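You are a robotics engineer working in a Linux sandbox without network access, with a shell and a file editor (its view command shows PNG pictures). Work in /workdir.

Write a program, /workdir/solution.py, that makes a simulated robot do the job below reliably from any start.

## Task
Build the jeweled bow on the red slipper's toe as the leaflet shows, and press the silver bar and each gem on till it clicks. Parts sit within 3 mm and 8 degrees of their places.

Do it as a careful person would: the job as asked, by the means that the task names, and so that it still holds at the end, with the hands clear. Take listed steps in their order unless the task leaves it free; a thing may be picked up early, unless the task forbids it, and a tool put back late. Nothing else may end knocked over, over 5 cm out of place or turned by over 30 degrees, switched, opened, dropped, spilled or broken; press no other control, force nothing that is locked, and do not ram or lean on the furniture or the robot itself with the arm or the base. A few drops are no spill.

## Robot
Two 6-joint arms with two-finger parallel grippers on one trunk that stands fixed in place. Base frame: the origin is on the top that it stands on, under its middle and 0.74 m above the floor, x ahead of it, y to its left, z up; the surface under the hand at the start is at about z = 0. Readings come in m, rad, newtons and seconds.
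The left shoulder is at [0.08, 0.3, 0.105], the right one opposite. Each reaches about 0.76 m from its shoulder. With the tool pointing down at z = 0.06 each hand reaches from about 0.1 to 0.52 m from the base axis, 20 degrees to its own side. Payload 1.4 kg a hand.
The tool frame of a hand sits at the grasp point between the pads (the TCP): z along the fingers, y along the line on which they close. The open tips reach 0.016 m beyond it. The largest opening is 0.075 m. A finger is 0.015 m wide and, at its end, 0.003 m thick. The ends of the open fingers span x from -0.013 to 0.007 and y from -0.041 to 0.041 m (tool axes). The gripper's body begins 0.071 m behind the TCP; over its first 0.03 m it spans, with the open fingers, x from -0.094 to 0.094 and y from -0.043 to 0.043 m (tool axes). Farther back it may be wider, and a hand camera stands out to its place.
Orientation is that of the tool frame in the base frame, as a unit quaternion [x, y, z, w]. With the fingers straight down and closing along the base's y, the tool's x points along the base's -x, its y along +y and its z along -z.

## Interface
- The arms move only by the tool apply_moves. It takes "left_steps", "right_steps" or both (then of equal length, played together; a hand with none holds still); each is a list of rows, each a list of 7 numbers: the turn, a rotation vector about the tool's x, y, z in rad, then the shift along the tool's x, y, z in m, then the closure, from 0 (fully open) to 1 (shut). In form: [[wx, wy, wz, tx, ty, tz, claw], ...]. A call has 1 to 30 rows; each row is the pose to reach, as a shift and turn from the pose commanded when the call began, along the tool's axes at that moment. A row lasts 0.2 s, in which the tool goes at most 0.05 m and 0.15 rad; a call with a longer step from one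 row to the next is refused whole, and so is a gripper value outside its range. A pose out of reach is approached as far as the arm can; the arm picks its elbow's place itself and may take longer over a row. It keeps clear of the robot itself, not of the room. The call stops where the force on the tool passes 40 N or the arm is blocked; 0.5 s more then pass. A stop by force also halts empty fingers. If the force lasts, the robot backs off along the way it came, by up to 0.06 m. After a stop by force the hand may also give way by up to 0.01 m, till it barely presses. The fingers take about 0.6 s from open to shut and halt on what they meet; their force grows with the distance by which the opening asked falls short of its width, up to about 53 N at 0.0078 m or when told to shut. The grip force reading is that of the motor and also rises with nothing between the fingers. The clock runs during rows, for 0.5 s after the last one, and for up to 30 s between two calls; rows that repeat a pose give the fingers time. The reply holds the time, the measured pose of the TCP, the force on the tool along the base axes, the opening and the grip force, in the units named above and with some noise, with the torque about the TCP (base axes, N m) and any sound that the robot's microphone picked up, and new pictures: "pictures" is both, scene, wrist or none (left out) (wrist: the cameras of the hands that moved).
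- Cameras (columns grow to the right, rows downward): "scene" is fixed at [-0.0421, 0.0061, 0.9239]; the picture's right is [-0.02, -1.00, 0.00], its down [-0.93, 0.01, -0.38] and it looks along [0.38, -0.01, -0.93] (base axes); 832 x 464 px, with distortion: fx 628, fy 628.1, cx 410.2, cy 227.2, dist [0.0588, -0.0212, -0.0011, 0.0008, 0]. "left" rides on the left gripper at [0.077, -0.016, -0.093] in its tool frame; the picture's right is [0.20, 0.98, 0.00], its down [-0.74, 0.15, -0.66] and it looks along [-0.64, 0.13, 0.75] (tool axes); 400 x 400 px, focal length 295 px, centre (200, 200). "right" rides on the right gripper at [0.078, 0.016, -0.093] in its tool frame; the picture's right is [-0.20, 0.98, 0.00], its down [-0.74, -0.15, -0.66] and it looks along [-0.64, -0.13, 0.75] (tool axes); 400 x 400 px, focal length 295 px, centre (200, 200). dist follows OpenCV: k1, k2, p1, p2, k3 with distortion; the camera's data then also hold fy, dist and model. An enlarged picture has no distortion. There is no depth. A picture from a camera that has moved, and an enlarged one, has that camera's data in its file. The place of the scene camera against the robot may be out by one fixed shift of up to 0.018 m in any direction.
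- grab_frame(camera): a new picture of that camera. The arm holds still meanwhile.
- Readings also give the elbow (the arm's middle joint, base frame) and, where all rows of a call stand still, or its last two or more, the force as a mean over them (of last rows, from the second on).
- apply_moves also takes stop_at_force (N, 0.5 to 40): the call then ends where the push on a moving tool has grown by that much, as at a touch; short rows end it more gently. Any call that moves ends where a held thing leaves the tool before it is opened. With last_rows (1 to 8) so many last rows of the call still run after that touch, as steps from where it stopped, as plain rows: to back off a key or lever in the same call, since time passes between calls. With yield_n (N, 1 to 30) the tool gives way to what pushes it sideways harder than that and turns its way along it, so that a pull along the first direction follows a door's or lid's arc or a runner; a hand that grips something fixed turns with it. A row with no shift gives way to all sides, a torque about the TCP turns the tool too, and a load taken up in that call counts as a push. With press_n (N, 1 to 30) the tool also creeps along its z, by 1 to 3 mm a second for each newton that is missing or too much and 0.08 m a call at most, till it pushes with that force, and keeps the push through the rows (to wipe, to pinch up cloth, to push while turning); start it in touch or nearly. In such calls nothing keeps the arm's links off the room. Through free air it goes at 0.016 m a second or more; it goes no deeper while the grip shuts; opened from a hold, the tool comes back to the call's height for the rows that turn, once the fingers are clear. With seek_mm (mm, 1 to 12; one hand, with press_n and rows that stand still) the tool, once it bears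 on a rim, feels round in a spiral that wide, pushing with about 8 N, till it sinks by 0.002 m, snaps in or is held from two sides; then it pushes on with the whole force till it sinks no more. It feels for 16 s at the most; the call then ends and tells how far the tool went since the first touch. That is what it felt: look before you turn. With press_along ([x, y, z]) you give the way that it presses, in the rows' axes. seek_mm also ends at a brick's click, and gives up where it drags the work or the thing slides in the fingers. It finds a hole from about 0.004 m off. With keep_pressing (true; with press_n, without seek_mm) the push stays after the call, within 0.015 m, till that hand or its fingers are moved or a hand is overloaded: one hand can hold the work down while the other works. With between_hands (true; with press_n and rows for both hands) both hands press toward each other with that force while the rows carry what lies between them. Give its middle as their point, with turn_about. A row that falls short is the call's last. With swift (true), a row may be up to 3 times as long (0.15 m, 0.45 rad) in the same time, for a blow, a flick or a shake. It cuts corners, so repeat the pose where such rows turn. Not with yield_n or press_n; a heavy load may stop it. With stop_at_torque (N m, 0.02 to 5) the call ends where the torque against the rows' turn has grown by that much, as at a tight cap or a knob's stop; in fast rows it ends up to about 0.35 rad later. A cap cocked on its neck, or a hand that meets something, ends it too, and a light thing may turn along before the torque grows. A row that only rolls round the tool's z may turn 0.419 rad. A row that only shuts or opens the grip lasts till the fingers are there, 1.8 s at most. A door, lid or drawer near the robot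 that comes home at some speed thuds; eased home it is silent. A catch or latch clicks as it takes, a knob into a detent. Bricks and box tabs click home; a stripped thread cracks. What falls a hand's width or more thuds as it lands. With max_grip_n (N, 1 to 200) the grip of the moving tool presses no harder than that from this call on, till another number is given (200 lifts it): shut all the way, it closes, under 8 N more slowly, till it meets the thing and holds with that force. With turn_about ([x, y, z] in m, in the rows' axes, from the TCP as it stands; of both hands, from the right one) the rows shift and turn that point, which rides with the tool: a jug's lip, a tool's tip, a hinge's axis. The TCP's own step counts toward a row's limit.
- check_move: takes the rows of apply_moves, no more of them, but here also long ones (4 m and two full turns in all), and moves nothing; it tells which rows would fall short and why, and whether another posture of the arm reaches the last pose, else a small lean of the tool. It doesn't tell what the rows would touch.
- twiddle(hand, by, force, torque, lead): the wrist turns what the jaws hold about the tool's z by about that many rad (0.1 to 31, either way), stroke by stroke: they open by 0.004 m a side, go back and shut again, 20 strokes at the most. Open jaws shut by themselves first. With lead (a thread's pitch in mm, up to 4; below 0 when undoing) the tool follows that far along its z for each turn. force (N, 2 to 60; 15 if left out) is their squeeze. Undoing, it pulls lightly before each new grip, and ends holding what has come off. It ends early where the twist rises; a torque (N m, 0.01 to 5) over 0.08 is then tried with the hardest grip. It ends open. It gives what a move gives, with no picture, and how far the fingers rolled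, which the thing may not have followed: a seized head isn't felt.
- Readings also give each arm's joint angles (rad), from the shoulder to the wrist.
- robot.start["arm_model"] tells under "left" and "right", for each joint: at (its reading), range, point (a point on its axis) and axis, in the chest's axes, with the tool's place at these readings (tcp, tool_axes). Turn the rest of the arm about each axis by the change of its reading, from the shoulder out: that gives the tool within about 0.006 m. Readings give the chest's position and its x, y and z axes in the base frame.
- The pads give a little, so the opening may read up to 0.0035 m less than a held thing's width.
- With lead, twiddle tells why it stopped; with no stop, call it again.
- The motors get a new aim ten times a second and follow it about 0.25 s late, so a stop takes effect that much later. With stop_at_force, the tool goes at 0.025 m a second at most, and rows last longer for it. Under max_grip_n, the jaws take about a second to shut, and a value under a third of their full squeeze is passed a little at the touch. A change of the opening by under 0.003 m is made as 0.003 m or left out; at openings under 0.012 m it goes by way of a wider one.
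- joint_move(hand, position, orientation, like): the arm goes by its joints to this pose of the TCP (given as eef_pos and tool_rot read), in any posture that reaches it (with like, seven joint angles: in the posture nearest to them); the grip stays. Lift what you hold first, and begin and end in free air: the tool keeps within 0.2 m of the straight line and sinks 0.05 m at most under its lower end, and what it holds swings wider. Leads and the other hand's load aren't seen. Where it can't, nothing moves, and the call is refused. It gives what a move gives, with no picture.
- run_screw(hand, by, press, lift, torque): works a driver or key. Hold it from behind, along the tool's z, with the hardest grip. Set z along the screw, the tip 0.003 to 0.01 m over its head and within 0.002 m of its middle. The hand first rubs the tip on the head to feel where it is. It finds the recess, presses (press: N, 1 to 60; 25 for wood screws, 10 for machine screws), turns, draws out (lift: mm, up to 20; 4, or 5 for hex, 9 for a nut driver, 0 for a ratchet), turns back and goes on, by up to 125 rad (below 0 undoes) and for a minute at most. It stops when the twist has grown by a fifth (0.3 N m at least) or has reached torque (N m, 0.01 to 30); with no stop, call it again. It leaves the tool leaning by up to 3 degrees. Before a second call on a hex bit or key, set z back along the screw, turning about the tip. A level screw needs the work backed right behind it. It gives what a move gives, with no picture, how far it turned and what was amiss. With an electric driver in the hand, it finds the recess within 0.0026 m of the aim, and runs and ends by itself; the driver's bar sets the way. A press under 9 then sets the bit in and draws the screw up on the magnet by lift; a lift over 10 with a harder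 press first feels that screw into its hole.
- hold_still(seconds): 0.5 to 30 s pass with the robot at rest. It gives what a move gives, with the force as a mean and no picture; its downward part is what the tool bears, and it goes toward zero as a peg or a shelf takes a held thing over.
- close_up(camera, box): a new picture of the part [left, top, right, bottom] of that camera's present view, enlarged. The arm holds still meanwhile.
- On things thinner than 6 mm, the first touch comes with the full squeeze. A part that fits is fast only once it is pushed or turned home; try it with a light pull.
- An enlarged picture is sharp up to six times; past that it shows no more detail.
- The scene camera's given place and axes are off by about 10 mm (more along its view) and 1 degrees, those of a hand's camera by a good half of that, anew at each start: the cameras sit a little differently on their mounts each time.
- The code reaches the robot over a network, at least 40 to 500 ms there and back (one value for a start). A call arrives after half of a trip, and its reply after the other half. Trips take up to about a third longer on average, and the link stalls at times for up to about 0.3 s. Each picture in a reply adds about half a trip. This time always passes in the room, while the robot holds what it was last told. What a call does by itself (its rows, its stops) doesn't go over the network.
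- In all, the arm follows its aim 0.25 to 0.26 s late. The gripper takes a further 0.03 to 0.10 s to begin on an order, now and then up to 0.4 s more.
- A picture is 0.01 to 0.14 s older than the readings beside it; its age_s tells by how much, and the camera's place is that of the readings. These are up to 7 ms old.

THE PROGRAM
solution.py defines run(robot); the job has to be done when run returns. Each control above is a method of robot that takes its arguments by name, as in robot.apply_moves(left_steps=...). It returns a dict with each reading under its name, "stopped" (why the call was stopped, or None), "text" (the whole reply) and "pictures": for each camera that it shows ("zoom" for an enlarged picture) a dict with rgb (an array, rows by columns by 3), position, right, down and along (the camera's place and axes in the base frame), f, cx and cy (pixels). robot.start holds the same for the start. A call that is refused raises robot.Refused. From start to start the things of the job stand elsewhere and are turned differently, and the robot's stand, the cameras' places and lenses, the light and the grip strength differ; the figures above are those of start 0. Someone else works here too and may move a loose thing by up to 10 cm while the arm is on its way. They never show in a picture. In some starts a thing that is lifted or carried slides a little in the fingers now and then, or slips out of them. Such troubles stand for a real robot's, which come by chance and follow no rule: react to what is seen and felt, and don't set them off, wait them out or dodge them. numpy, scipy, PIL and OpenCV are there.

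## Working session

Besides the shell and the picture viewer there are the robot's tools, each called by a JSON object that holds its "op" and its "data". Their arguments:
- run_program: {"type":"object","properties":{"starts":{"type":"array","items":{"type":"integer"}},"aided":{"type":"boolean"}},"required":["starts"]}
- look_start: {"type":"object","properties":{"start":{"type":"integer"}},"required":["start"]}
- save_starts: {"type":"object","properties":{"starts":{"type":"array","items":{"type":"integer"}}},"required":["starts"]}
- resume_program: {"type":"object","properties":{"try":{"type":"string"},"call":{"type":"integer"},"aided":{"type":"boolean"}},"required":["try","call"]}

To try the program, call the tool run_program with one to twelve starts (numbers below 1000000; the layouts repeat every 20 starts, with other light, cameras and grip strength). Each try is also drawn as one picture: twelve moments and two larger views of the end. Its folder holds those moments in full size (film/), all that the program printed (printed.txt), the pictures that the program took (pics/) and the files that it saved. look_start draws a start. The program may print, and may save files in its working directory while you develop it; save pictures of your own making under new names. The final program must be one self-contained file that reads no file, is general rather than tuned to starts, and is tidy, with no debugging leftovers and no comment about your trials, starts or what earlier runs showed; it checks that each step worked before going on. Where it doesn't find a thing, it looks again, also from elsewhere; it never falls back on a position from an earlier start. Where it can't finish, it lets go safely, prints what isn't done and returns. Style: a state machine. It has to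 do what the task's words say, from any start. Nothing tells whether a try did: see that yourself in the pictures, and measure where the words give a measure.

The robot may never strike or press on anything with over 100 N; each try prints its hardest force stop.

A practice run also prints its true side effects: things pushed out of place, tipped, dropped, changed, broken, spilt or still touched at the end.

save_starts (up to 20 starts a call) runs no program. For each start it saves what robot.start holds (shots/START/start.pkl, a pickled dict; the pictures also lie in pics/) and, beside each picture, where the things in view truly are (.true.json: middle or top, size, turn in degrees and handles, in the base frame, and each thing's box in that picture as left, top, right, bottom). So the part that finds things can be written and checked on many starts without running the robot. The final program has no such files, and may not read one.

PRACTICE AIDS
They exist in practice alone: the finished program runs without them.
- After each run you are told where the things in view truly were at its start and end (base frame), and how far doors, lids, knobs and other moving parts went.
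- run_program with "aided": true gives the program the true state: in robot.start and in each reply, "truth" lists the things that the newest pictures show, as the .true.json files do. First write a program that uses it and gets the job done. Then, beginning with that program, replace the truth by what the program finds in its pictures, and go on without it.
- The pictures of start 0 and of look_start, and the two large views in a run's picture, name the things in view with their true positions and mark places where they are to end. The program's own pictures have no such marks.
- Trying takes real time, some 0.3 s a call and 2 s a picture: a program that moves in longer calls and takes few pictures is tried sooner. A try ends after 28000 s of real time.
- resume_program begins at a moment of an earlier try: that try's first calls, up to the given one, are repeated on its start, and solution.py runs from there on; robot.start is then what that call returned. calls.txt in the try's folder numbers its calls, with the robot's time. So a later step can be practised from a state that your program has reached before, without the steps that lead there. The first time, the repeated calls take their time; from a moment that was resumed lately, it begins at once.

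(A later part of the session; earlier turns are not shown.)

```bash
cd /workdir && cat src/d_track.py src/f_world.py
```

```text
# ---------------------------------------------------------------- measuring outlines

class View:
    """A picture; `pose` is where the robot says that its camera is."""

    def __init__(self, picture):
        self.rgb = np.asarray(picture["rgb"], np.float32)
        self.f = float(picture["f"])
        self.centre = np.array([picture["cx"], picture["cy"]], float) - 0.5
        self.size = np.array(self.rgb.shape[1::-1])
        axes = np.array([picture["right"], picture["down"], picture["along"]], float).T
        self.pose = frame(rot(rotvec(axes)), picture["position"])
        self.level = float(np.median(self.rgb))
        self.set_white(np.ones(3))

    def set_white(self, white):
        self.white, self.cache = white, {}

    def features(self, blur):
        """Shares of red, green and blue and the logarithm of the brightness."""
        if blur not in self.cache:
            c = cv2.GaussianBlur(self.rgb, (0, 0), blur) / self.white.astype(np.float32) + 5
            total = c.sum(2, keepdims=True)
            self.cache[blur] = np.dstack([c / total, np.log(total)])
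        return self.cache[blur]

    def project(self, X):
        return self.centre + self.f * X[..., :2] / np.maximum(X[..., 2:], 1e-6)

    def rays(self, uv):
        uv = np.asarray(uv, float)
        return np.concatenate([(uv - self.centre) / self.f, np.ones(uv.shape[:-1] + (1,))], -1)

    def holds(self, uv, border=0):
        return np.all((uv >= border) & (uv <= self.size - 1 - border), -1)


def sample(image, uv):
    uv = uv.astype(np.float32)
    return cv2.remap(image, uv[..., 0], uv[..., 1], cv2.INTER_LINEAR, borderMode=cv2.BORDER_REPLICATE)


def cast(scene, rays):
    """First hits of camera rays on a list of (shape, pose in the camera's frame)."""
    depth, paint = np.full(len(rays), np.inf), np.full(len(rays), PAINT["other"])
    for shape, T in scene:
        t, p = shape.cast(inv(T)[:3, 3], rays @ T[:3, :3])
        nearer = t < depth
        depth[nearer], paint[nearer] = t[nearer], p[nearer]
    return depth, paint


def contrast_table():
    """For each pair of paints: how the features should step, how they are weighed, and
    whether the step may go either way."""
    n = len(TINT)
    change, weight, either = np.zeros((n, n, 4)), np.zeros((n, n, 4)), np.zeros((n, n), bool)
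    change[..., :3] = TINT[:, None] - TINT[None]
    weight[np.linalg.norm(change, axis=2) > 0.08, :3] = 1

    def by_brightness(a, b, amount, tint=0.0):
        for i, j, s in ((PAINT[a], PAINT[b], 1), (PAINT[b], PAINT[a], -1)):
            change[i, j, 3], weight[i, j] = s * amount, (tint, tint, tint, 0.2)

    for name in ("board", "pad", "wood", "paper", "other", "silver"):
        by_brightness("finger", name, -0.8)
    by_brightness("pad", "board", 0.18, tint=1.0)
    by_brightness("silver", "board", 0.2)
    by_brightness("silver", "pad", 0.2)
    for name in ("board", "pad"):
        either[PAINT["silver"], PAINT[name]] = either[PAINT[name], PAINT["silver"]] = True
    for name in TINTS:
        if name != "finger":
            weight[PAINT["other"], PAINT[name]] = weight[PAINT[name], PAINT["other"]] = 0
    return change, weight, either


CHANGE, WEIGHT, EITHER = contrast_table()


class Outline:
    """Points on the visible outline of `parts`, (shape, pose in the frame T) each."""

    def __init__(self, view, T, parts, others, count=250, gap=3.0):
        scene = [(s, T @ P) for s, P in parts] + list(others)
        ends, out, paint, part, sides = [], [], [], [], []
        for k, (shape, P) in enumerate(parts):
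            C = T @ P
            slant = np.einsum("efk,ek->ef", shape.faces, unit(inv(C)[:3, 3] - shape.ends[:, 0]))
            low, high = slant.min(1), slant.max(1)
            crease = shape.glossy & (low > 0) & (low < 0.36) & (high > 0.36)
            rim = crease | (low <= 0) & (high > 0.14 * shape.glossy)
            spans = np.take_along_axis(shape.spans, slant.argsort(1), 1)
            sides.append((spans * np.c_[low * crease, high * (high < 0.45) * shape.glossy])[rim])
            ends.append(carry(C, shape.ends[rim]))
            out.append(shape.faces[rim].sum(1) @ C[:3, :3].T)
            paint.append(shape.paint[shape.owner[rim]])
            part.append(np.full(rim.sum(), k))
        ends, out, paint, part, sides = map(np.concatenate, (ends, out, paint, part, sides))
        uv = view.project(ends)
        length = np.linalg.norm(uv[:, 1] - uv[:, 0], axis=1)
        seen = (ends[..., 2].min(1) > 0.02) & view.holds(uv.mean(1), -length[:, None] / 2)
        run = np.r_[0, np.cumsum(length * seen)]
        spacing = max(2.0, run[-1] / (3 * count))
        at = np.arange(spacing / 2, run[-1], spacing)
        e = np.searchsorted(run, at, side="right") - 1
        X = ends[e, 0] + ((at - run[e]) / length[e])[:, None] * (ends[e, 1] - ends[e, 0])
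        along = unit(uv[e, 1] - uv[e, 0])
        n = np.c_[along[:, 1], -along[:, 0]]
        plane = np.cross(ends[e, 0], ends[e, 1])
        n *= np.sign(np.sum(plane[:, :2] * n, 1) * np.sum(plane * out[e], 1))[:, None]
        u, inner = view.project(X), paint[e]
        keep = view.holds(u, 4)
        X, u, n, inner, part = X[keep], u[keep], n[keep], inner[keep], part[e][keep]
        sides = sides[e][keep] * view.f / X[:, 2:]
        beyond = u + 1.1 * sides[:, :1] * n
        depth, found = cast(scene, view.rays(np.vstack([u - gap * n, u - 0.1 * n, beyond + 0.1 * n, beyond + gap * n])))
        depth, found = depth.reshape(4, -1), found.reshape(4, -1)
        outer = found[3]
        keep = ((found[0] == inner) & (depth[1] > X[:, 2] - 0.004) & (depth[2] > X[:, 2] - 0.0005)
                & (found[2] != inner) & (TINT_GAP[found[2], outer] < 0.08) & WEIGHT[inner, outer].any(1))
        keep = np.flatnonzero(keep)
        keep = keep[np.linspace(0, len(keep) - 1, min(len(keep), count)).astype(int)]
        self.view, self.T = view, T
        self.X, self.u, self.n = carry(inv(T), X[keep]), u[keep], n[keep]
        self.inner, self.outer, self.part = inner[keep], outer[keep], part[keep]
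        self.leeway = np.where(sides[keep].max(1) > 3, 0.6 * sides[keep].max(1), np.inf)
        self.weight = WEIGHT[self.inner, self.outer]
        self.change = CHANGE[self.inner, self.outer] * self.weight

    def jacobian(self, T):
        """The points in the picture, and how they move with a small step of the frame T."""
        C = carry(T, self.X)
        D = np.zeros((len(C), 2, 3))
        D[:, 0, 0] = D[:, 1, 1] = 1
        D[:, :, 2] = -C[:, :2] / C[:, 2:]
        D = (D * (self.view.f / C[:, 2])[:, None, None]) @ T[:3, :3]
        return self.view.project(C), np.concatenate([np.cross(self.X[:, None], D), D], 2)

    def likeness(self, jump):
        """How well steps in the features (points by trials by 4) match: about 1 if they do."""
        size = np.linalg.norm(self.change, axis=1)[:, None]
        jump = jump * self.weight[:, None] / size[..., None]
        share = np.einsum("ptk,pk->pt", jump, self.change / size)
        astray = np.sqrt(np.maximum(np.sum(jump * jump, 2) - share ** 2, 0))
        either = EITHER[self.inner, self.outer][:, None]
        return np.where(either, np.abs(share), share) - 1.2 * astray

    def snap(self, reach):
        """Finds each point's edge in the picture, within `reach` px along its normal."""
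        view, w = self.view, 6
        s = np.arange(-2 * int(reach + 1) - w - 6, 2 * int(reach + 1) + w + 7) / 2
        uv = self.u[:, None] + s[:, None] * self.n[:, None]
        total = np.cumsum(sample(view.features(0.6), uv), 1)
        jump = (total[:, w:-w - 1] - total[:, :-2 * w - 1] - total[:, 2 * w + 1:] + total[:, w + 1:-w]) / w
        where = s[w + 1:-w]
        like = self.likeness(jump) * view.holds(uv[:, w + 1:-w], 2)
        peak = np.zeros_like(like, bool)
        peak[:, 5:-5] = (like[:, 5:-5] >= like[:, 4:-6]) & (like[:, 5:-5] >= like[:, 6:-4])
        merit = np.minimum(like, 1.0) * peak * (np.abs(where) < self.leeway[:, None]) / (1 + (where / reach) ** 2)
        best, rows = merit.argmax(1), np.arange(len(merit))
        self.found = merit[rows, best] > 0.18
        a, b = TINT[self.inner], TINT[self.outer]
        swap = (np.linalg.norm(a - 1 / 3, axis=1) < np.linalg.norm(b - 1 / 3, axis=1))[:, None]
        plain = unit(np.where(swap, a, b))
        channel = (a - b) - plain * np.sum((a - b) * plain, 1, keepdims=True)
        channel = np.where(self.weight[:, 3:] > 0, np.sign(jump[rows, best, 3:]), channel)
        level = np.einsum("psk,pk->ps", sample(view.rgb, uv) / view.white, channel)
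        near = np.clip(best, 5, len(where) - 6)[:, None] + w + 1 + np.arange(-4, 5)
        slope = np.maximum(level[rows[:, None], near - 1] - level[rows[:, None], near + 1], 1e-6) ** 2
        self.edge = self.u + self.n * (np.sum(slope * s[near], 1) / slope.sum(1))[:, None]
        glare = sample(view.rgb, self.u[:, None] + np.array([[-3], [3]]) * self.n[:, None]).min(2).max(1) > 248
        self.excused = np.isfinite(self.leeway) | glare & (self.weight[:, 3] > 0)


TINT_GAP = np.linalg.norm(TINT[:, None] - TINT[None], axis=2)


class Fit:
    """A measured pose: the share of the outline and the number of its points that were found, and
    the information that they give on a step of the pose."""

    def __init__(self, T, share=0.0, points=0, information=np.zeros((6, 6)), outlines=()):
        self.T, self.share, self.points = T, share, points
        self.information, self.outlines = information, outlines
        self.merit = share - 12 / max(points, 1)


def spread(turn, shift):
    """The prior of a pose: columns are its independent errors, from sizes in degrees and mm."""
    return np.diag(np.r_[np.broadcast_to(turn, 3) * DEG, np.broadcast_to(shift, 3) * MM])


def search(view, T, prior, parts, others):
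    """The error within the prior at which the outline matches best, by shrinking random trials."""
    rng = np.random.default_rng(0)
    z, scatter = np.zeros(prior.shape[1]), np.eye(prior.shape[1]) * 1.2
    for _ in range(7):
        P = T @ step(prior @ z)
        line = Outline(view, P, parts, others, count=140)
        if len(line.X) < 8:
            break
        J = line.jacobian(P)[1] @ prior
        size = np.sqrt(np.mean(np.sum(np.einsum("pk,pkz->pz", line.n, J @ scatter) ** 2, 1)))
        if size < 1.5:
            break
        trials = rng.standard_normal((900, len(z))) @ scatter.T
        trials[0] = 0
        uv = line.u[:, None] + np.einsum("pkz,tz->ptk", J, trials)
        blur = 1.0 if size < 6 else 2.0 if size < 14 else 3.5
        image, across = view.features(blur), line.n[:, None] * (1 + 1.4 * blur)
        like = line.likeness(sample(image, uv - across) - sample(image, uv + across))
        score = np.mean(np.clip(like, 0, 0.8) * view.holds(uv), 0) - 0.002 * np.sum((z + trials) ** 2, 1)
        best = trials[np.argsort(-score)[:25]]
        z = z + best[0]
        around = best - best[0]
        scatter = np.linalg.cholesky(0.5 * around.T @ around / len(best) + 0.03 * scatter @ scatter.T)
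    return z


def measure(views, T, prior, parts, others=(), wide=True):
    """Fits the pose T (in the camera's frame) that carries `parts` to pictures from one place. Blur
    may swell or shrink a whole outline a little; that is fitted along and then dropped."""
    z = search(views[0], T, prior, parts, others) if wide else np.zeros(prior.shape[1])
    P, lines, swell = T @ step(prior @ z), [], 0.0
    rounds = [(views[:1], 7), (views[:1], 4)] + [(views, 5)] * (len(views) > 1) + [(views, 3)]
    for some, reach in rounds:
        lines = [line for line in (Outline(v, P, parts, others) for v in some) if len(line.X)]
        if not lines:
            return Fit(T)
        for line in lines:
            line.snap(reach)
        for loose in (0.5 * reach, 0.3 * reach, 0.9, 0.9):
            information, pull = np.diag([0.0] * 6 + [1]), np.zeros(7)
            for line in lines:
                u, J = line.jacobian(P)
                scale = MM * line.view.f / carry(P, line.X)[:, 2]
                J = np.c_[np.einsum("pk,pkx->px", line.n, J), np.hypot(0.25, 0.08 * scale)]
                miss, noise = np.sum(line.n * (line.edge - u), 1), np.hypot(0.4, 0.06 * scale)
                line.miss = miss - swell * J[:, 6]
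                line.good = line.found & (np.abs(line.miss) < 3 * noise)
                weight = line.found / (1 + (line.miss / (2 * noise * loose)) ** 2) ** 2 / noise ** 2
                weight *= min(1.0, 50 / max(line.found.sum(), 1))
                information += J.T @ (J * weight[:, None])
                pull += J.T @ (weight * miss)
            swell, share = pull[6] / information[6, 6], information[:6, 6] / information[6, 6]
            information, pull = information[:6, :6] - np.outer(share, information[6, :6]), pull[:6] - share * pull[6]
            z = z + np.linalg.solve(prior.T @ information @ prior + np.eye(len(z)), prior.T @ pull - z)
            P = T @ step(prior @ z)
    good = sum(line.good.sum() for line in lines)
    missing = sum(np.sum(~line.good * (1 - 0.75 * line.excused)) for line in lines)
    return Fit(P, good / max(good + missing, 1), good, information, lines)


# ---------------------------------------------------------------- what is where

class Trouble(Exception):
    """A step did not work as it should."""


class Kind:
    """A sort of part: its shape, colour and area from above, in how many turns it fits its seat, how far
    it goes down once it has met its pins or socket, and the forces to try if it has to click there."""

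    def __init__(self, name, shape, paint, area, turns, depth, pushes=()):
        self.name, self.shape, self.paint, self.area = name, shape, paint, area * MM ** 2
        self.turns, self.depth, self.pushes, self.clicks = turns, depth * MM, pushes, bool(pushes)
        self.gem = name.endswith("gem")
        self.symmetries = np.array([flat(0, 0, 0, 2 * np.pi * k / turns) for k in range(turns)])


RIBBON = Kind("ribbon", ribbon_shape(), "blue", 2100, 1, 22)
LARGE_BOW = Kind("large bow", bow_shape(13, 60, 29, 7, "red"), "red", 4500, 2, 17)
SMALL_BOW = Kind("small bow", bow_shape(12, 50, 20, 6, "gold"), "gold", 2900, 2, 10)
BAR = Kind("silver bar", bar_shape(), "silver", 1800, 2, 4, (12, 19, 26, 33))
RED_GEM = Kind("red gem", square_gem_shape(), "red", 208, 4, 2.5, (12, 19, 26))
GREEN_GEM = Kind("green gem", round_gem_shape(7, "green"), "green", 182, 12, 2.5, (12, 19, 26))
BLUE_GEM = Kind("blue gem", round_gem_shape(6.5, "blue"), "blue", 169, 12, 2.5, (12, 19, 26))

# The leaflet's steps: the part, and its seat across and above the slipper's plate in mm.
STEPS = [(RIBBON, 0, 0), (LARGE_BOW, 0, 5), (SMALL_BOW, 0, 12), (BAR, 0, 18), (RED_GEM, 0, 23.5),
         (GREEN_GEM, 19.4, 23.5), (GREEN_GEM, -19.4, 23.5), (BLUE_GEM, 37.2, 23.5), (BLUE_GEM, -37.2, 23.5)]


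class Thing:
    """A part. T is its pose in the board's frame, or None while it is held or lost. `sure` tells
    whether that pose was measured from near by, `plain` whether beyond doubt, and `level` whether it
    lies flat on what bears it; `sights` were taken of it there, and `tried` are the hands' poses that
    were to take it."""

    def __init__(self, kind, T=None):
        self.kind, self.shape, self.seated, self.tried = kind, kind.shape, False, []
        self.guess(T)
        self.level = True

    def middle(self):
        return carry(self.T, self.shape.middle)

    def guess(self, T):
        self.T, self.sure, self.plain, self.level, self.sights = T, False, False, False, []


class World:
    """Everything but the robot, in the board's frame: x toward the heel, z up from the table.
    It begins with the kit as its holders lay it out."""

    def __init__(self):
        self.base = None
        self.plate = flat(-0.062, 0, 0.062)
        self.leaflet = flat(0.15, 0)
        self.things = [Thing(RIBBON, flat(-0.045, 0.125, 0.02)), Thing(LARGE_BOW, flat(0.065, 0.19, 0.02)),
                       Thing(SMALL_BOW, flat(0.075, -0.19, 0.02)), Thing(BAR, flat(-0.05, 0.22, 0.02, np.pi / 2))]
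        self.things += [Thing(kind) for kind, _, _ in STEPS if kind.gem]

    def fixed(self):
        return [(BOARD, np.eye(4)), (TABLE, np.eye(4))]

    def stack(self, without=()):
        seated = [(t.shape, t.T) for t in self.things if t.seated and t not in without]
        return [(SLIPPER, self.plate), (INSOLE, self.plate)] + seated

    def loose(self, without=()):
        return [(t.shape, t.T) for t in self.things if t.T is not None and not t.seated and t not in without]

    def scene(self, without=()):
        return self.fixed() + self.stack(without) + self.loose(without) + [(LEAFLET, self.leaflet)]

    def move_stack(self, plate):
        for thing in self.things:
            if thing.seated:
                thing.T = plate @ inv(self.plate) @ thing.T
        self.plate = plate

    def seat(self, step_number):
        kind, across, above = STEPS[step_number]
        return self.plate @ flat(0, across * MM, above * MM)

    def clearance(self, X, radius, without=()):
        """How near the balls at X (any number of sets of them) come to anything."""
        scene = self.scene(without) + [(LEAFLET, self.leaflet @ flat(0, y)) for y in (-0.13, 0.13)]
        gaps = np.min([shape.distance(carry(inv(T), X.reshape(-1, 3))) for shape, T in scene], 0)
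        return (gaps.reshape(X.shape[:-1]) - radius).min(-1)

    def floor(self, X, below=0.1, scene=None):
        """The height of the table, the board or else of these things at these points, looking down
        from the height `below`."""
        eyes = np.atleast_2d(X) * [1, 1, 0] + UP * below
        drops = [shape.cast(carry(inv(T), eyes), -T[2:3, :3])[0] for shape, T in scene or self.fixed()]
        return below - np.min(drops, 0)

    def in_slipper(self, thing):
        """Whether this is a gem that lies on the insole."""
        return thing.kind.gem and INSOLE.distance(carry(inv(self.plate), [thing.middle()]))[0] < 0.0075

    def support(self, thing):
        """The height at which a flat part would lie if it were level, and whether it would stay so."""
        X = grid(*[np.arange(-0.06, 0.061, 0.002)] * 2, [0.0048])
        X = carry(thing.T, X[thing.shape.distance(X) < 0])
        heights = self.floor(X, X[:, 2].max() + 0.015, self.scene([thing]))
        reach = (X[heights > heights.max() - 0.0005] - X.mean(0))[:, :2] @ COMPASS.T
        return heights.max(), reach.max(0).min() > 0.002
```

```bash
cd /workdir && cat src/g_arm.py
```

```text
# ---------------------------------------------------------------- one arm

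def edge_points(shape, spacing):
    """Points along a shape's edges."""
    points = [np.linspace(a, b, int(np.linalg.norm(b - a) / spacing) + 2) for a, b in shape.ends]
    points = np.vstack(points)
    return points[np.unique(np.round(points / (0.7 * spacing)), axis=0, return_index=True)[1]]


def finger_points():
    """Points that fill the outline of the finger on the side of +y."""
    cuts = np.array([(16, -5.6, 5.4, 0, 2.8), (2.3, -17.7, 5.5, 0, 5.2), (-11.2, -29.4, 5.5, 0.8, 7.6),
                     (-45, -59.7, 7.2, 2.8, 20), (-53, -94, 9, 2.8, 25)])
    points = []
    for z in (16, 14, 12, 10, 8, 6, 1, -5, -12, -22, -34, -45, -53):
        a, b, inner, outer = (np.interp(-z, -cuts[:, 0], c) for c in cuts.T[1:])
        points.append(grid(np.linspace(a, b, 4 if z > 8 else 6), [inner, outer], [z]))
    return np.vstack(points) * MM


FINGER_POINTS = finger_points()
FINGER_MARGIN = np.interp(FINGER_POINTS[:, 2], [-0.02, 0.004], [0.003, 0])
PALM_POINTS = grid(np.linspace(-92, 8, 6), np.linspace(-40, 40, 4), [-60, -95]) * MM
OPENING = 0.075
TIP = 0.016
HOVER = 0.03

# What makes the true tool differ from the readings: the stand (6), the joints' zeros (6), their
# sag under the hand's weight (6) and their play (6), the tool's seat (6), and a rest (6) that
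# holds only near one posture.
ERROR_MEAN = np.r_[np.zeros(12), 0, 0.02, 0.02, 0.2, 0.05, 0, np.array([2.7, 0.6, 0.2, 0.5, 1, 1.1]) * MM,
                   np.zeros(12)]
ERROR_SIZE = np.r_[0.015, 0.015, 0.025, 0.018, 0.018, 0.006, [0.025] * 6, 1e-6, 0.04, 0.04, 0.1, 0.1, 0.05,
                   np.array([1.2, 0.6, 0.6, 0.8, 1, 1]) * MM, [0.006] * 3, [0.0015] * 3,
                   [0.002] * 3, [0.0005] * 3]
DEAD_BAND = np.array([6, 12, 14, 12, 8, 10]) * MM
SHIVER = np.array([15, 21, 21, 24, 24, 21]) * MM
STIFFNESS = np.array([80, 80, 80, 10, 10, 10])
TOUCH = 3.5


class Arm:
    """Moves one hand by true poses in the board's frame; it learns its own errors from its camera."""

    def __init__(self, robot, side, world):
        self.robot, self.side, self.world = robot, side, world
        self.chain = Chain(robot.start, side)
        self.errors, self.doubt = ERROR_MEAN.copy(), np.diag(ERROR_SIZE ** 2)
        self.slack = np.zeros(6)
        self.read(robot.start)
        self.aim, self.opening = self.reading, OPENING
        self.posture = self.q
        self.mount = inv(self.reading) @ View(robot.start["pictures"][side]).pose
        self.white = np.ones(3)
        self.held = self.grip = self.other = self.sound = None
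        self.ready = False
        inward = unit((self.foot() - self.pose()[:3, 3]) * [1, 1, 0])
        self.rest = self.raised(shifted(self.pose(), 0.09 * inward), 0.19)[0]

    # ----- readings and the true pose

    def read(self, reply):
        get = lambda key: reply[f"{self.side}_{key}"]
        self.reading = frame(Rotation.from_quat(get("tool_rot")).as_matrix(), get("eef_pos"))
        self.q = self.chain.inverse(self.reading)
        self.width, self.force = get("width"), np.array(get("wrist_force"))

    def clicked(self):
        """Whether the last sound was that of a part going home."""
        return self.sound in ("snap", "click")

    def stand(self):
        about = frame(None, self.chain.base)
        return self.world.base @ about @ step(self.errors[:6]) @ inv(about)

    def foot(self):
        return carry(self.stand(), self.chain.base)

    def sag(self, q):
        return -self.chain.jacobian(q, carry(self.chain.forward(q), [-0.04, 0, -0.13]))[5]

    def bend(self, q):
        e = self.errors
        return e[6:12] + e[12:18] * self.sag(q) - e[18:24] * self.slack

    def seat(self):
        return step(self.errors[24:30] + self.errors[30:])

    def pose(self, q=None):
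        q = self.q if q is None else q
        return self.stand() @ self.chain.forward(q + self.bend(q)) @ self.seat()

    def camera(self):
        return self.pose() @ self.mount

    def joints(self, T):
        """The readings at which the tool truly is at T; for a stack of poses, roughly."""
        true = self.chain.inverse(inv(self.stand()) @ T @ inv(self.seat()))
        q = true - self.bend(self.q)
        return true - self.bend(q) if q.ndim == 1 and np.isfinite(q).all() else q

    def room(self, q, spare=0.3):
        """How far the nearest joint is from its stop, with some to spare at the elbow; negative out of reach."""
        room = np.minimum(q - self.chain.range[:, 0], self.chain.range[:, 1] - q)
        room[..., 2] -= spare
        return np.nan_to_num(room.min(-1), nan=-1.0)

    def sensitivity(self):
        """How the errors move the camera, in its own axes."""
        flange = self.chain.forward(self.q) @ self.mount
        J = np.kron(np.eye(2), flange[:3, :3].T) @ self.chain.jacobian(self.q, flange[:3, 3])
        tool = adjoint(inv(self.mount))
        stand = adjoint(inv(flange) @ frame(None, self.chain.base))
        return np.hstack([stand, J, J * self.sag(self.q), -J * self.slack, tool, tool])

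    def forget(self):
        """Lets the part of the errors fade that holds only near the last posture."""
        keep = np.r_[np.ones(30), np.full(6, np.exp(-np.abs(self.q - self.posture).sum() / 0.8 - 0.05))]
        self.errors *= keep
        self.doubt = self.doubt * np.outer(keep, keep) + np.diag((1 - keep ** 2) * ERROR_SIZE ** 2)
        self.posture = self.q

    def learn(self, camera, information):
        """Takes in a measured pose of the camera."""
        H = self.sensitivity()
        floor = np.diag(np.r_[[0.001] * 3, [0.0002] * 3] ** 2)
        S = H @ self.doubt @ H.T + floor
        gain = self.doubt @ H.T @ np.linalg.solve(np.eye(6) + information @ S, information)
        before = self.errors
        for _ in range(2):
            self.errors = before + gain @ (unstep(inv(self.camera()) @ camera) + H @ (self.errors - before))
        self.doubt = self.doubt - gain @ H @ self.doubt
        self.doubt = (self.doubt + self.doubt.T) / 2

    # ----- the arm's own bulk

    def balls(self, q, T, opening, without=()):
        """Balls that fill the hand at T, what it holds, the wrist and the forearm."""
        finger = FINGER_POINTS + [0, opening / 2, 0]
        lens = carry(self.mount, [0, 0, -0.012])
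        groups = [(finger, FINGER_MARGIN), (finger * [1, -1, 1], FINGER_MARGIN), (PALM_POINTS, 0.006), ([lens], 0.022),
                  (np.linspace(lens, [-0.02, 0, -0.125], 5), 0.01), ([[-0.044, 0, -0.13]], 0.04)]
        if self.held and self.held not in without:
            groups.append((carry(self.grip, edge_points(self.held.shape, 0.006)), 0))
        groups = [(carry(T, X), r) for X, r in groups]
        axis, point = self.chain.axes(q)
        wrist = carry(self.chain.forward(q), self.chain.wrist)
        links = np.vstack([wrist + 0.06 * axis[4], np.linspace(point[3], point[2], 6)])
        groups.append((carry(T @ inv(self.chain.forward(q)), links), 0.042))
        return np.vstack([X for X, _ in groups]), np.concatenate([np.broadcast_to(r, len(X)) for X, r in groups])

    def trunk(self, q):
        """Balls that fill the foot and the upper arm."""
        point = self.chain.axes(q)[1]
        return carry(self.stand(), np.vstack([np.linspace(self.chain.base * [1, 1, 0], point[1], 4),
                                              np.linspace(point[1], point[2], 8)]))

    def clearance(self, path, opening=None, without=()):
        """How near the arm comes to anything in each of these postures, with the other one at rest."""
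        opening = self.width if opening is None else opening
        sets = [self.balls(q, self.pose(q), opening, without) for q in path]
        X, radius = np.array([s[0] for s in sets]), sets[0][1]
        gaps = self.world.clearance(X, radius, without)
        other, size = self.other.balls(self.other.rest, self.other.pose(self.other.rest), OPENING)
        post = carry(self.world.base, np.linspace([0, 0, 0], [-0.06, 0, 0.4], 8))
        fixed = np.vstack([other[::7], other[-15:], self.other.trunk(self.other.rest), post])
        for k, q in enumerate(path):
            own = np.linalg.norm(X[k, :-6, None] - self.trunk(q), axis=2).min(1) - radius[:-6] - 0.043
            near = np.linalg.norm(X[k, :, None] - fixed, axis=2).min(1) - radius - 0.06
            gaps[k] = min(gaps[k], own.min(), near.min())
        return gaps

    # ----- moving

    def play(self, path, opening=None, **options):
        """Sends postures as rows. Returns the last reply."""
        self.opening = self.opening if opening is None else opening
        claw = float(np.clip(1 - self.opening / OPENING, 0, 1))
        for first in range(0, len(path), 30):
            some, before = path[first:first + 30], self.q
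            poses = [self.chain.forward(q) for q in some]
            rows = [[*map(float, unstep(inv(self.aim) @ T)), claw] for T in poses]
            wanted = {k: v for k, v in options.items() if k != "pictures" or first + 30 >= len(path)}
            reply = self.robot.apply_moves(**{f"{self.side}_steps": rows}, **wanted)
            self.read(reply)
            self.sound = [self.sound, *re.findall("snap|click|pop", str(reply.get("heard")))][-1]
            self.aim = self.reading if reply["stopped"] else poses[-1]
            for q, band in [(q, DEAD_BAND) for q in some if not reply["stopped"]] + [(self.q, 0)]:
                moved = np.clip(before, q - band, q + band) - before
                self.slack = np.clip(self.slack + moved * (np.abs(moved) > 0.0015) / 0.002, -1, 1)
                before = before + moved
            if reply["stopped"]:
                break
        return reply

    def sweep(self, corners, pace=1.0):
        """Rows through these postures, easing in and out at each."""
        path = []
        for a, b in zip(corners, corners[1:]):
            poses = [self.chain.forward(q) for q in np.linspace(a, b, 4)]
            length, turn = np.sum([apart(A, B) for A, B in zip(poses, poses[1:])], 0)
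            rows = int(max(length / 0.028, turn / 0.085, np.abs(b - a).max() / 0.085) / pace) + 2
            path += [a + (b - a) * (1 - np.cos(np.pi * k / rows)) / 2 for k in range(1, rows + 1)]
        return path

    def aimed(self):
        return self.chain.inverse(self.aim)

    def raised(self, T, height):
        """A posture above T, leaning outward as far as the wrist needs."""
        T = lifted(T, max(height - T[2, 3], 0))
        across = np.cross(unit((T[:3, 3] - self.foot()) * [1, 1, 0]), UP)
        q = self.joints(np.array([frame(rot(across * a) @ T[:3, :3], T[:3, 3]) for a in np.arange(0, 1, 0.08)]))
        good = np.flatnonzero(self.room(q) > 0.03)
        return [q[good[0]]] if len(good) else []

    def route(self, goal, opening):
        """Postures on a way to the goal that keeps clear of everything; at worst the hand goes to
        its place of rest and rolls there."""
        start, ends = self.q, (self.pose(), self.pose(goal))
        need = min(0.014, 0.8 * self.clearance([start, goal], opening).min() - 0.0006)
        ways = [[]]
        outward = [(T[:3, 3] - self.foot()) * [1, 1, 0] for T in ends]
        handy = [shifted(T, max(0.75 * np.linalg.norm(d), 0.23) * unit(d) - d) for T, d in zip(ends, outward)]
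        for height in (0.09, 0.125, 0.16, 0.2):
            up, over = (self.raised(T, height) for T in ends)
            back, near = (self.raised(T, height) for T in handy)
            ways += [up, over, up + over, back + over, up + near, back + near, up + back + near + over]
        home = [np.r_[self.rest[:5], q[5]] for q in (start, goal)]
        ways += [self.raised(ends[0], height) + home + self.raised(ends[1], height) for height in (0.125, 0.2)]
        best = None
        for way in ways:
            corners = [start] + way + [goal]
            gap = 1.0
            for a, b in zip(corners, corners[1:]):
                steps = int(max(apart(self.chain.forward(a), self.chain.forward(b))[0] / 0.02,
                                np.abs(b - a).max() / 0.15)) + 3
                gap = min(gap, self.clearance(np.linspace(a, b, steps), opening).min())
                if best and gap < best[0]:
                    break
            if best is None or gap > best[0]:
                best = gap, corners
            if gap >= need:
                break
        if best[0] < min(need, 0.003):
            raise Trouble(f"the {self.side} arm has no free way")
        return best[1]

    def reach(self, T):
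        q = self.joints(T)
        if self.room(q, 0.1) < 0:
            raise Trouble(f"the {self.side} arm cannot reach there")
        return q

    def allowed(self, T):
        """Whether the robot lets the hand go straight to T without meeting its own body."""
        row = [*map(float, unstep(inv(self.aim) @ self.chain.forward(self.reach(T)))), 0.5]
        return "body" not in self.robot.check_move(**{f"{self.side}_steps": [row]})["text"]

    def go(self, path, opening=None, **options):
        reply = self.play(list(path), opening, **options)
        if reply["stopped"]:
            raise Trouble(f"the {self.side} arm was stopped: {reply['stopped']}")
        return reply

    def travel(self, T, opening=None, **options):
        goal = self.reach(T)
        corners = self.route(goal, max(self.width, opening or 0))
        return self.go(self.sweep([self.aimed()] + corners[1:]) + [goal], opening, **options)

    def park(self):
        if np.abs(self.q - self.rest).max() > 0.15:
            self.travel(self.pose(self.rest))

    def straight(self, T, pace, hold):
        """Postures on the straight line to T, at about `pace` metres a row."""
        A, B = self.aim, self.chain.forward(self.reach(T))
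        length, turn = apart(A, B)
        rows = int(max(length / pace, turn / 0.04)) + 1
        shares = (1 - np.cos(np.pi * np.minimum(np.arange(1, rows + hold + 1) / rows, 1))) / 2
        path = self.chain.inverse(np.array([between(A, B, s) for s in shares]))
        if not np.isfinite(path).all():
            raise Trouble(f"the {self.side} arm cannot reach there")
        return self.within(path)

    def within(self, path):
        return np.clip(path, self.chain.range[:, 0] + 0.004, self.chain.range[:, 1] - 0.004)

    def line(self, T, pace=0.008, opening=None, **options):
        return self.go(self.straight(T, pace, 1), opening, **options)

    def withdraw(self):
        """Backs away from what is near: straight up, unless another way is freer."""
        T, best = self.pose(), (-np.inf, None)
        for way in unit([UP, -T[:3, 2]] + [(*c, h) for h in (1.5, 0.5) for c in COMPASS[::4]]):
            path = self.joints(np.array([shifted(T, way * HOVER * s) for s in (0.15, 0.35, 0.65, 1)]))
            if self.room(path, 0.15).min() > 0:
                merit = np.minimum(self.clearance(path), 0.002).mean() + 0.002 * way[2]
                best = max(best, (merit, shifted(T, way * HOVER)), key=lambda item: item[0])
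        if best[1] is not None:
            self.line(best[1], 0.005)

    def get_clear(self):
        if self.clearance([self.q])[0] < 0.008:
            self.withdraw()

    def shivering(self, path, fade=9):
        """Adds a shiver that dies away, which frees the joints from their friction and centres
        their play. It is signed so as to move the fingertips least."""
        shivers = grid(*[(1, -1)] * 6) * SHIVER
        J = self.chain.jacobian(self.q, carry(self.reading, [0, 0, TIP]))[3:]
        shiver = shivers[np.linalg.norm(shivers @ J.T, axis=1).argmin()]
        left = np.arange(len(path))[::-1]
        return self.within(path + np.outer((-1.0) ** left * np.minimum(left / fade, 1), shiver))

    def settle(self, T, pace=0.005, touching=False, **options):
        """Goes straight to T and comes to rest there exactly."""
        self.slack = np.zeros(6)
        reply = self.go(self.shivering(self.straight(T, pace, 9)), **options)
        self.slack = np.zeros(6)
        if not touching:
            miss = apart(self.aim, self.reading)[0] ** 2
            self.aim = between(self.aim, self.reading, miss / (miss + 0.0012 ** 2))
        return reply

    def set_fingers(self, opening):
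        return self.go([self.aimed()] * 2, opening)

    def bearing(self, q, X, force):
        """The posture to aim at so that the tool's point X, resting at q, pushes with that force."""
        J = self.chain.jacobian(q, carry(self.chain.forward(q), X))[3:]
        return q + J.T @ (force @ self.stand()[:3, :3]) / STIFFNESS

    def feel(self, T, X):
        """Rubs once in a small circle about the pose T while the tool's point X bears down lightly."""
        circle = [(0.0007 * np.cos(a), 0.0007 * np.sin(a), 0) for a in np.linspace(0, 2 * np.pi, 9)]
        path = [self.bearing(self.reach(shifted(T, d)), X, -TOUCH * min(k / 3, 1) * UP) for k, d in enumerate(circle, 1)]
        self.go(self.shivering(path + path[-1:] * 2, 3))
        self.slack = np.zeros(6)

    def press(self, X, way, pushes):
        """Pushes with the tool's point X, harder step by step, till there is a click; then eases off."""
        touch = self.q
        for force in pushes:
            if self.clicked():
                break
            a, b = self.aimed(), self.bearing(self.q, X, force * way)
            if self.play(list(self.shivering([a + (b - a) * min(k / 4, 1) for k in range(1, 8)])))["stopped"]:
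                break
        eased = self.joints(lifted(self.pose(touch), -0.002)) if self.clicked() else touch
        self.go(self.sweep([self.aimed(), eased], 0.7))

    # ----- seeing

    def view_of(self, picture):
        view = View(picture)
        view.set_white(self.white)
        return view

    def hand(self):
        """The hand and what it holds, in the camera's frame."""
        parts = hand_parts(self.width) + ([(self.held.shape, self.grip)] if self.held else [])
        return [(shape, inv(self.mount) @ T) for shape, T in parts]

    def around(self, without=()):
        """All that the camera should see, in its frame."""
        T = inv(self.camera())
        return [(shape, T @ P) for shape, P in self.world.scene(without)] + self.hand()

    def close_up(self, view, X, margin=1.25):
        """An enlarged picture of these points of the camera's frame."""
        uv = np.clip(view.project(X), 0, view.size)
        side = int(np.clip(margin * np.ptp(uv, axis=0).max(), 67, view.size.min()))
        corner = np.clip((uv.min(0) + uv.max(0) - side) / 2, 0, view.size - side).astype(int)
        box = [int(v) for v in (*corner, *(corner + side))]
        return self.view_of(self.robot.close_up(camera=self.side, box=box)["pictures"]["zoom"])

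    def find_fingers(self):
        """Measures where the camera truly sits, from the fingers at two openings."""
        prior = spread(0.6, 6)
        for k, opening in enumerate((OPENING, 0.025)):
            picture = self.play([self.aimed()] * 4, opening, pictures="wrist")["pictures"][self.side]
            view = View(picture)
            if k == 0:
                self.mount = inv(self.reading) @ view.pose
            fit = measure([view], inv(self.mount), prior, hand_parts(self.width))
            if fit.share < 0.5:
                raise Trouble(f"the {self.side} camera does not show its fingers")
            self.mount = inv(fit.T)
            prior = np.linalg.cholesky(np.linalg.inv(np.linalg.inv(prior @ prior.T) + fit.information / 2))

    def look(self, reply=None, without=()):
        """Takes a picture and corrects the arm's errors by the board's and slipper's outlines."""
        reply = reply or self.robot.grab_frame(camera=self.side)
        view = self.view_of(reply["pictures"][self.side])
        self.forget()
        camera, H = self.camera(), self.sensitivity()
        prior = adjoint(camera) @ np.linalg.cholesky(H @ self.doubt @ H.T)
        T, world = inv(camera), self.world
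        balance(view, T, world.scene() + [(shape, camera @ P) for shape, P in self.hand()])
        self.white = view.white
        rough = measure([view], T, 1.3 * prior, world.scene(without), self.hand())
        others = [(shape, rough.T @ P) for shape, P in world.scene(without)[2:]] + self.hand()
        fit = measure([view], rough.T, 1.3 * prior, world.fixed(), others, wide=False)
        view.located = fit.share > 0.55 and fit.points >= 30
        if view.located:
            back = adjoint(inv(fit.T))
            self.learn(inv(fit.T), back.T @ fit.information @ back)
        return view
```

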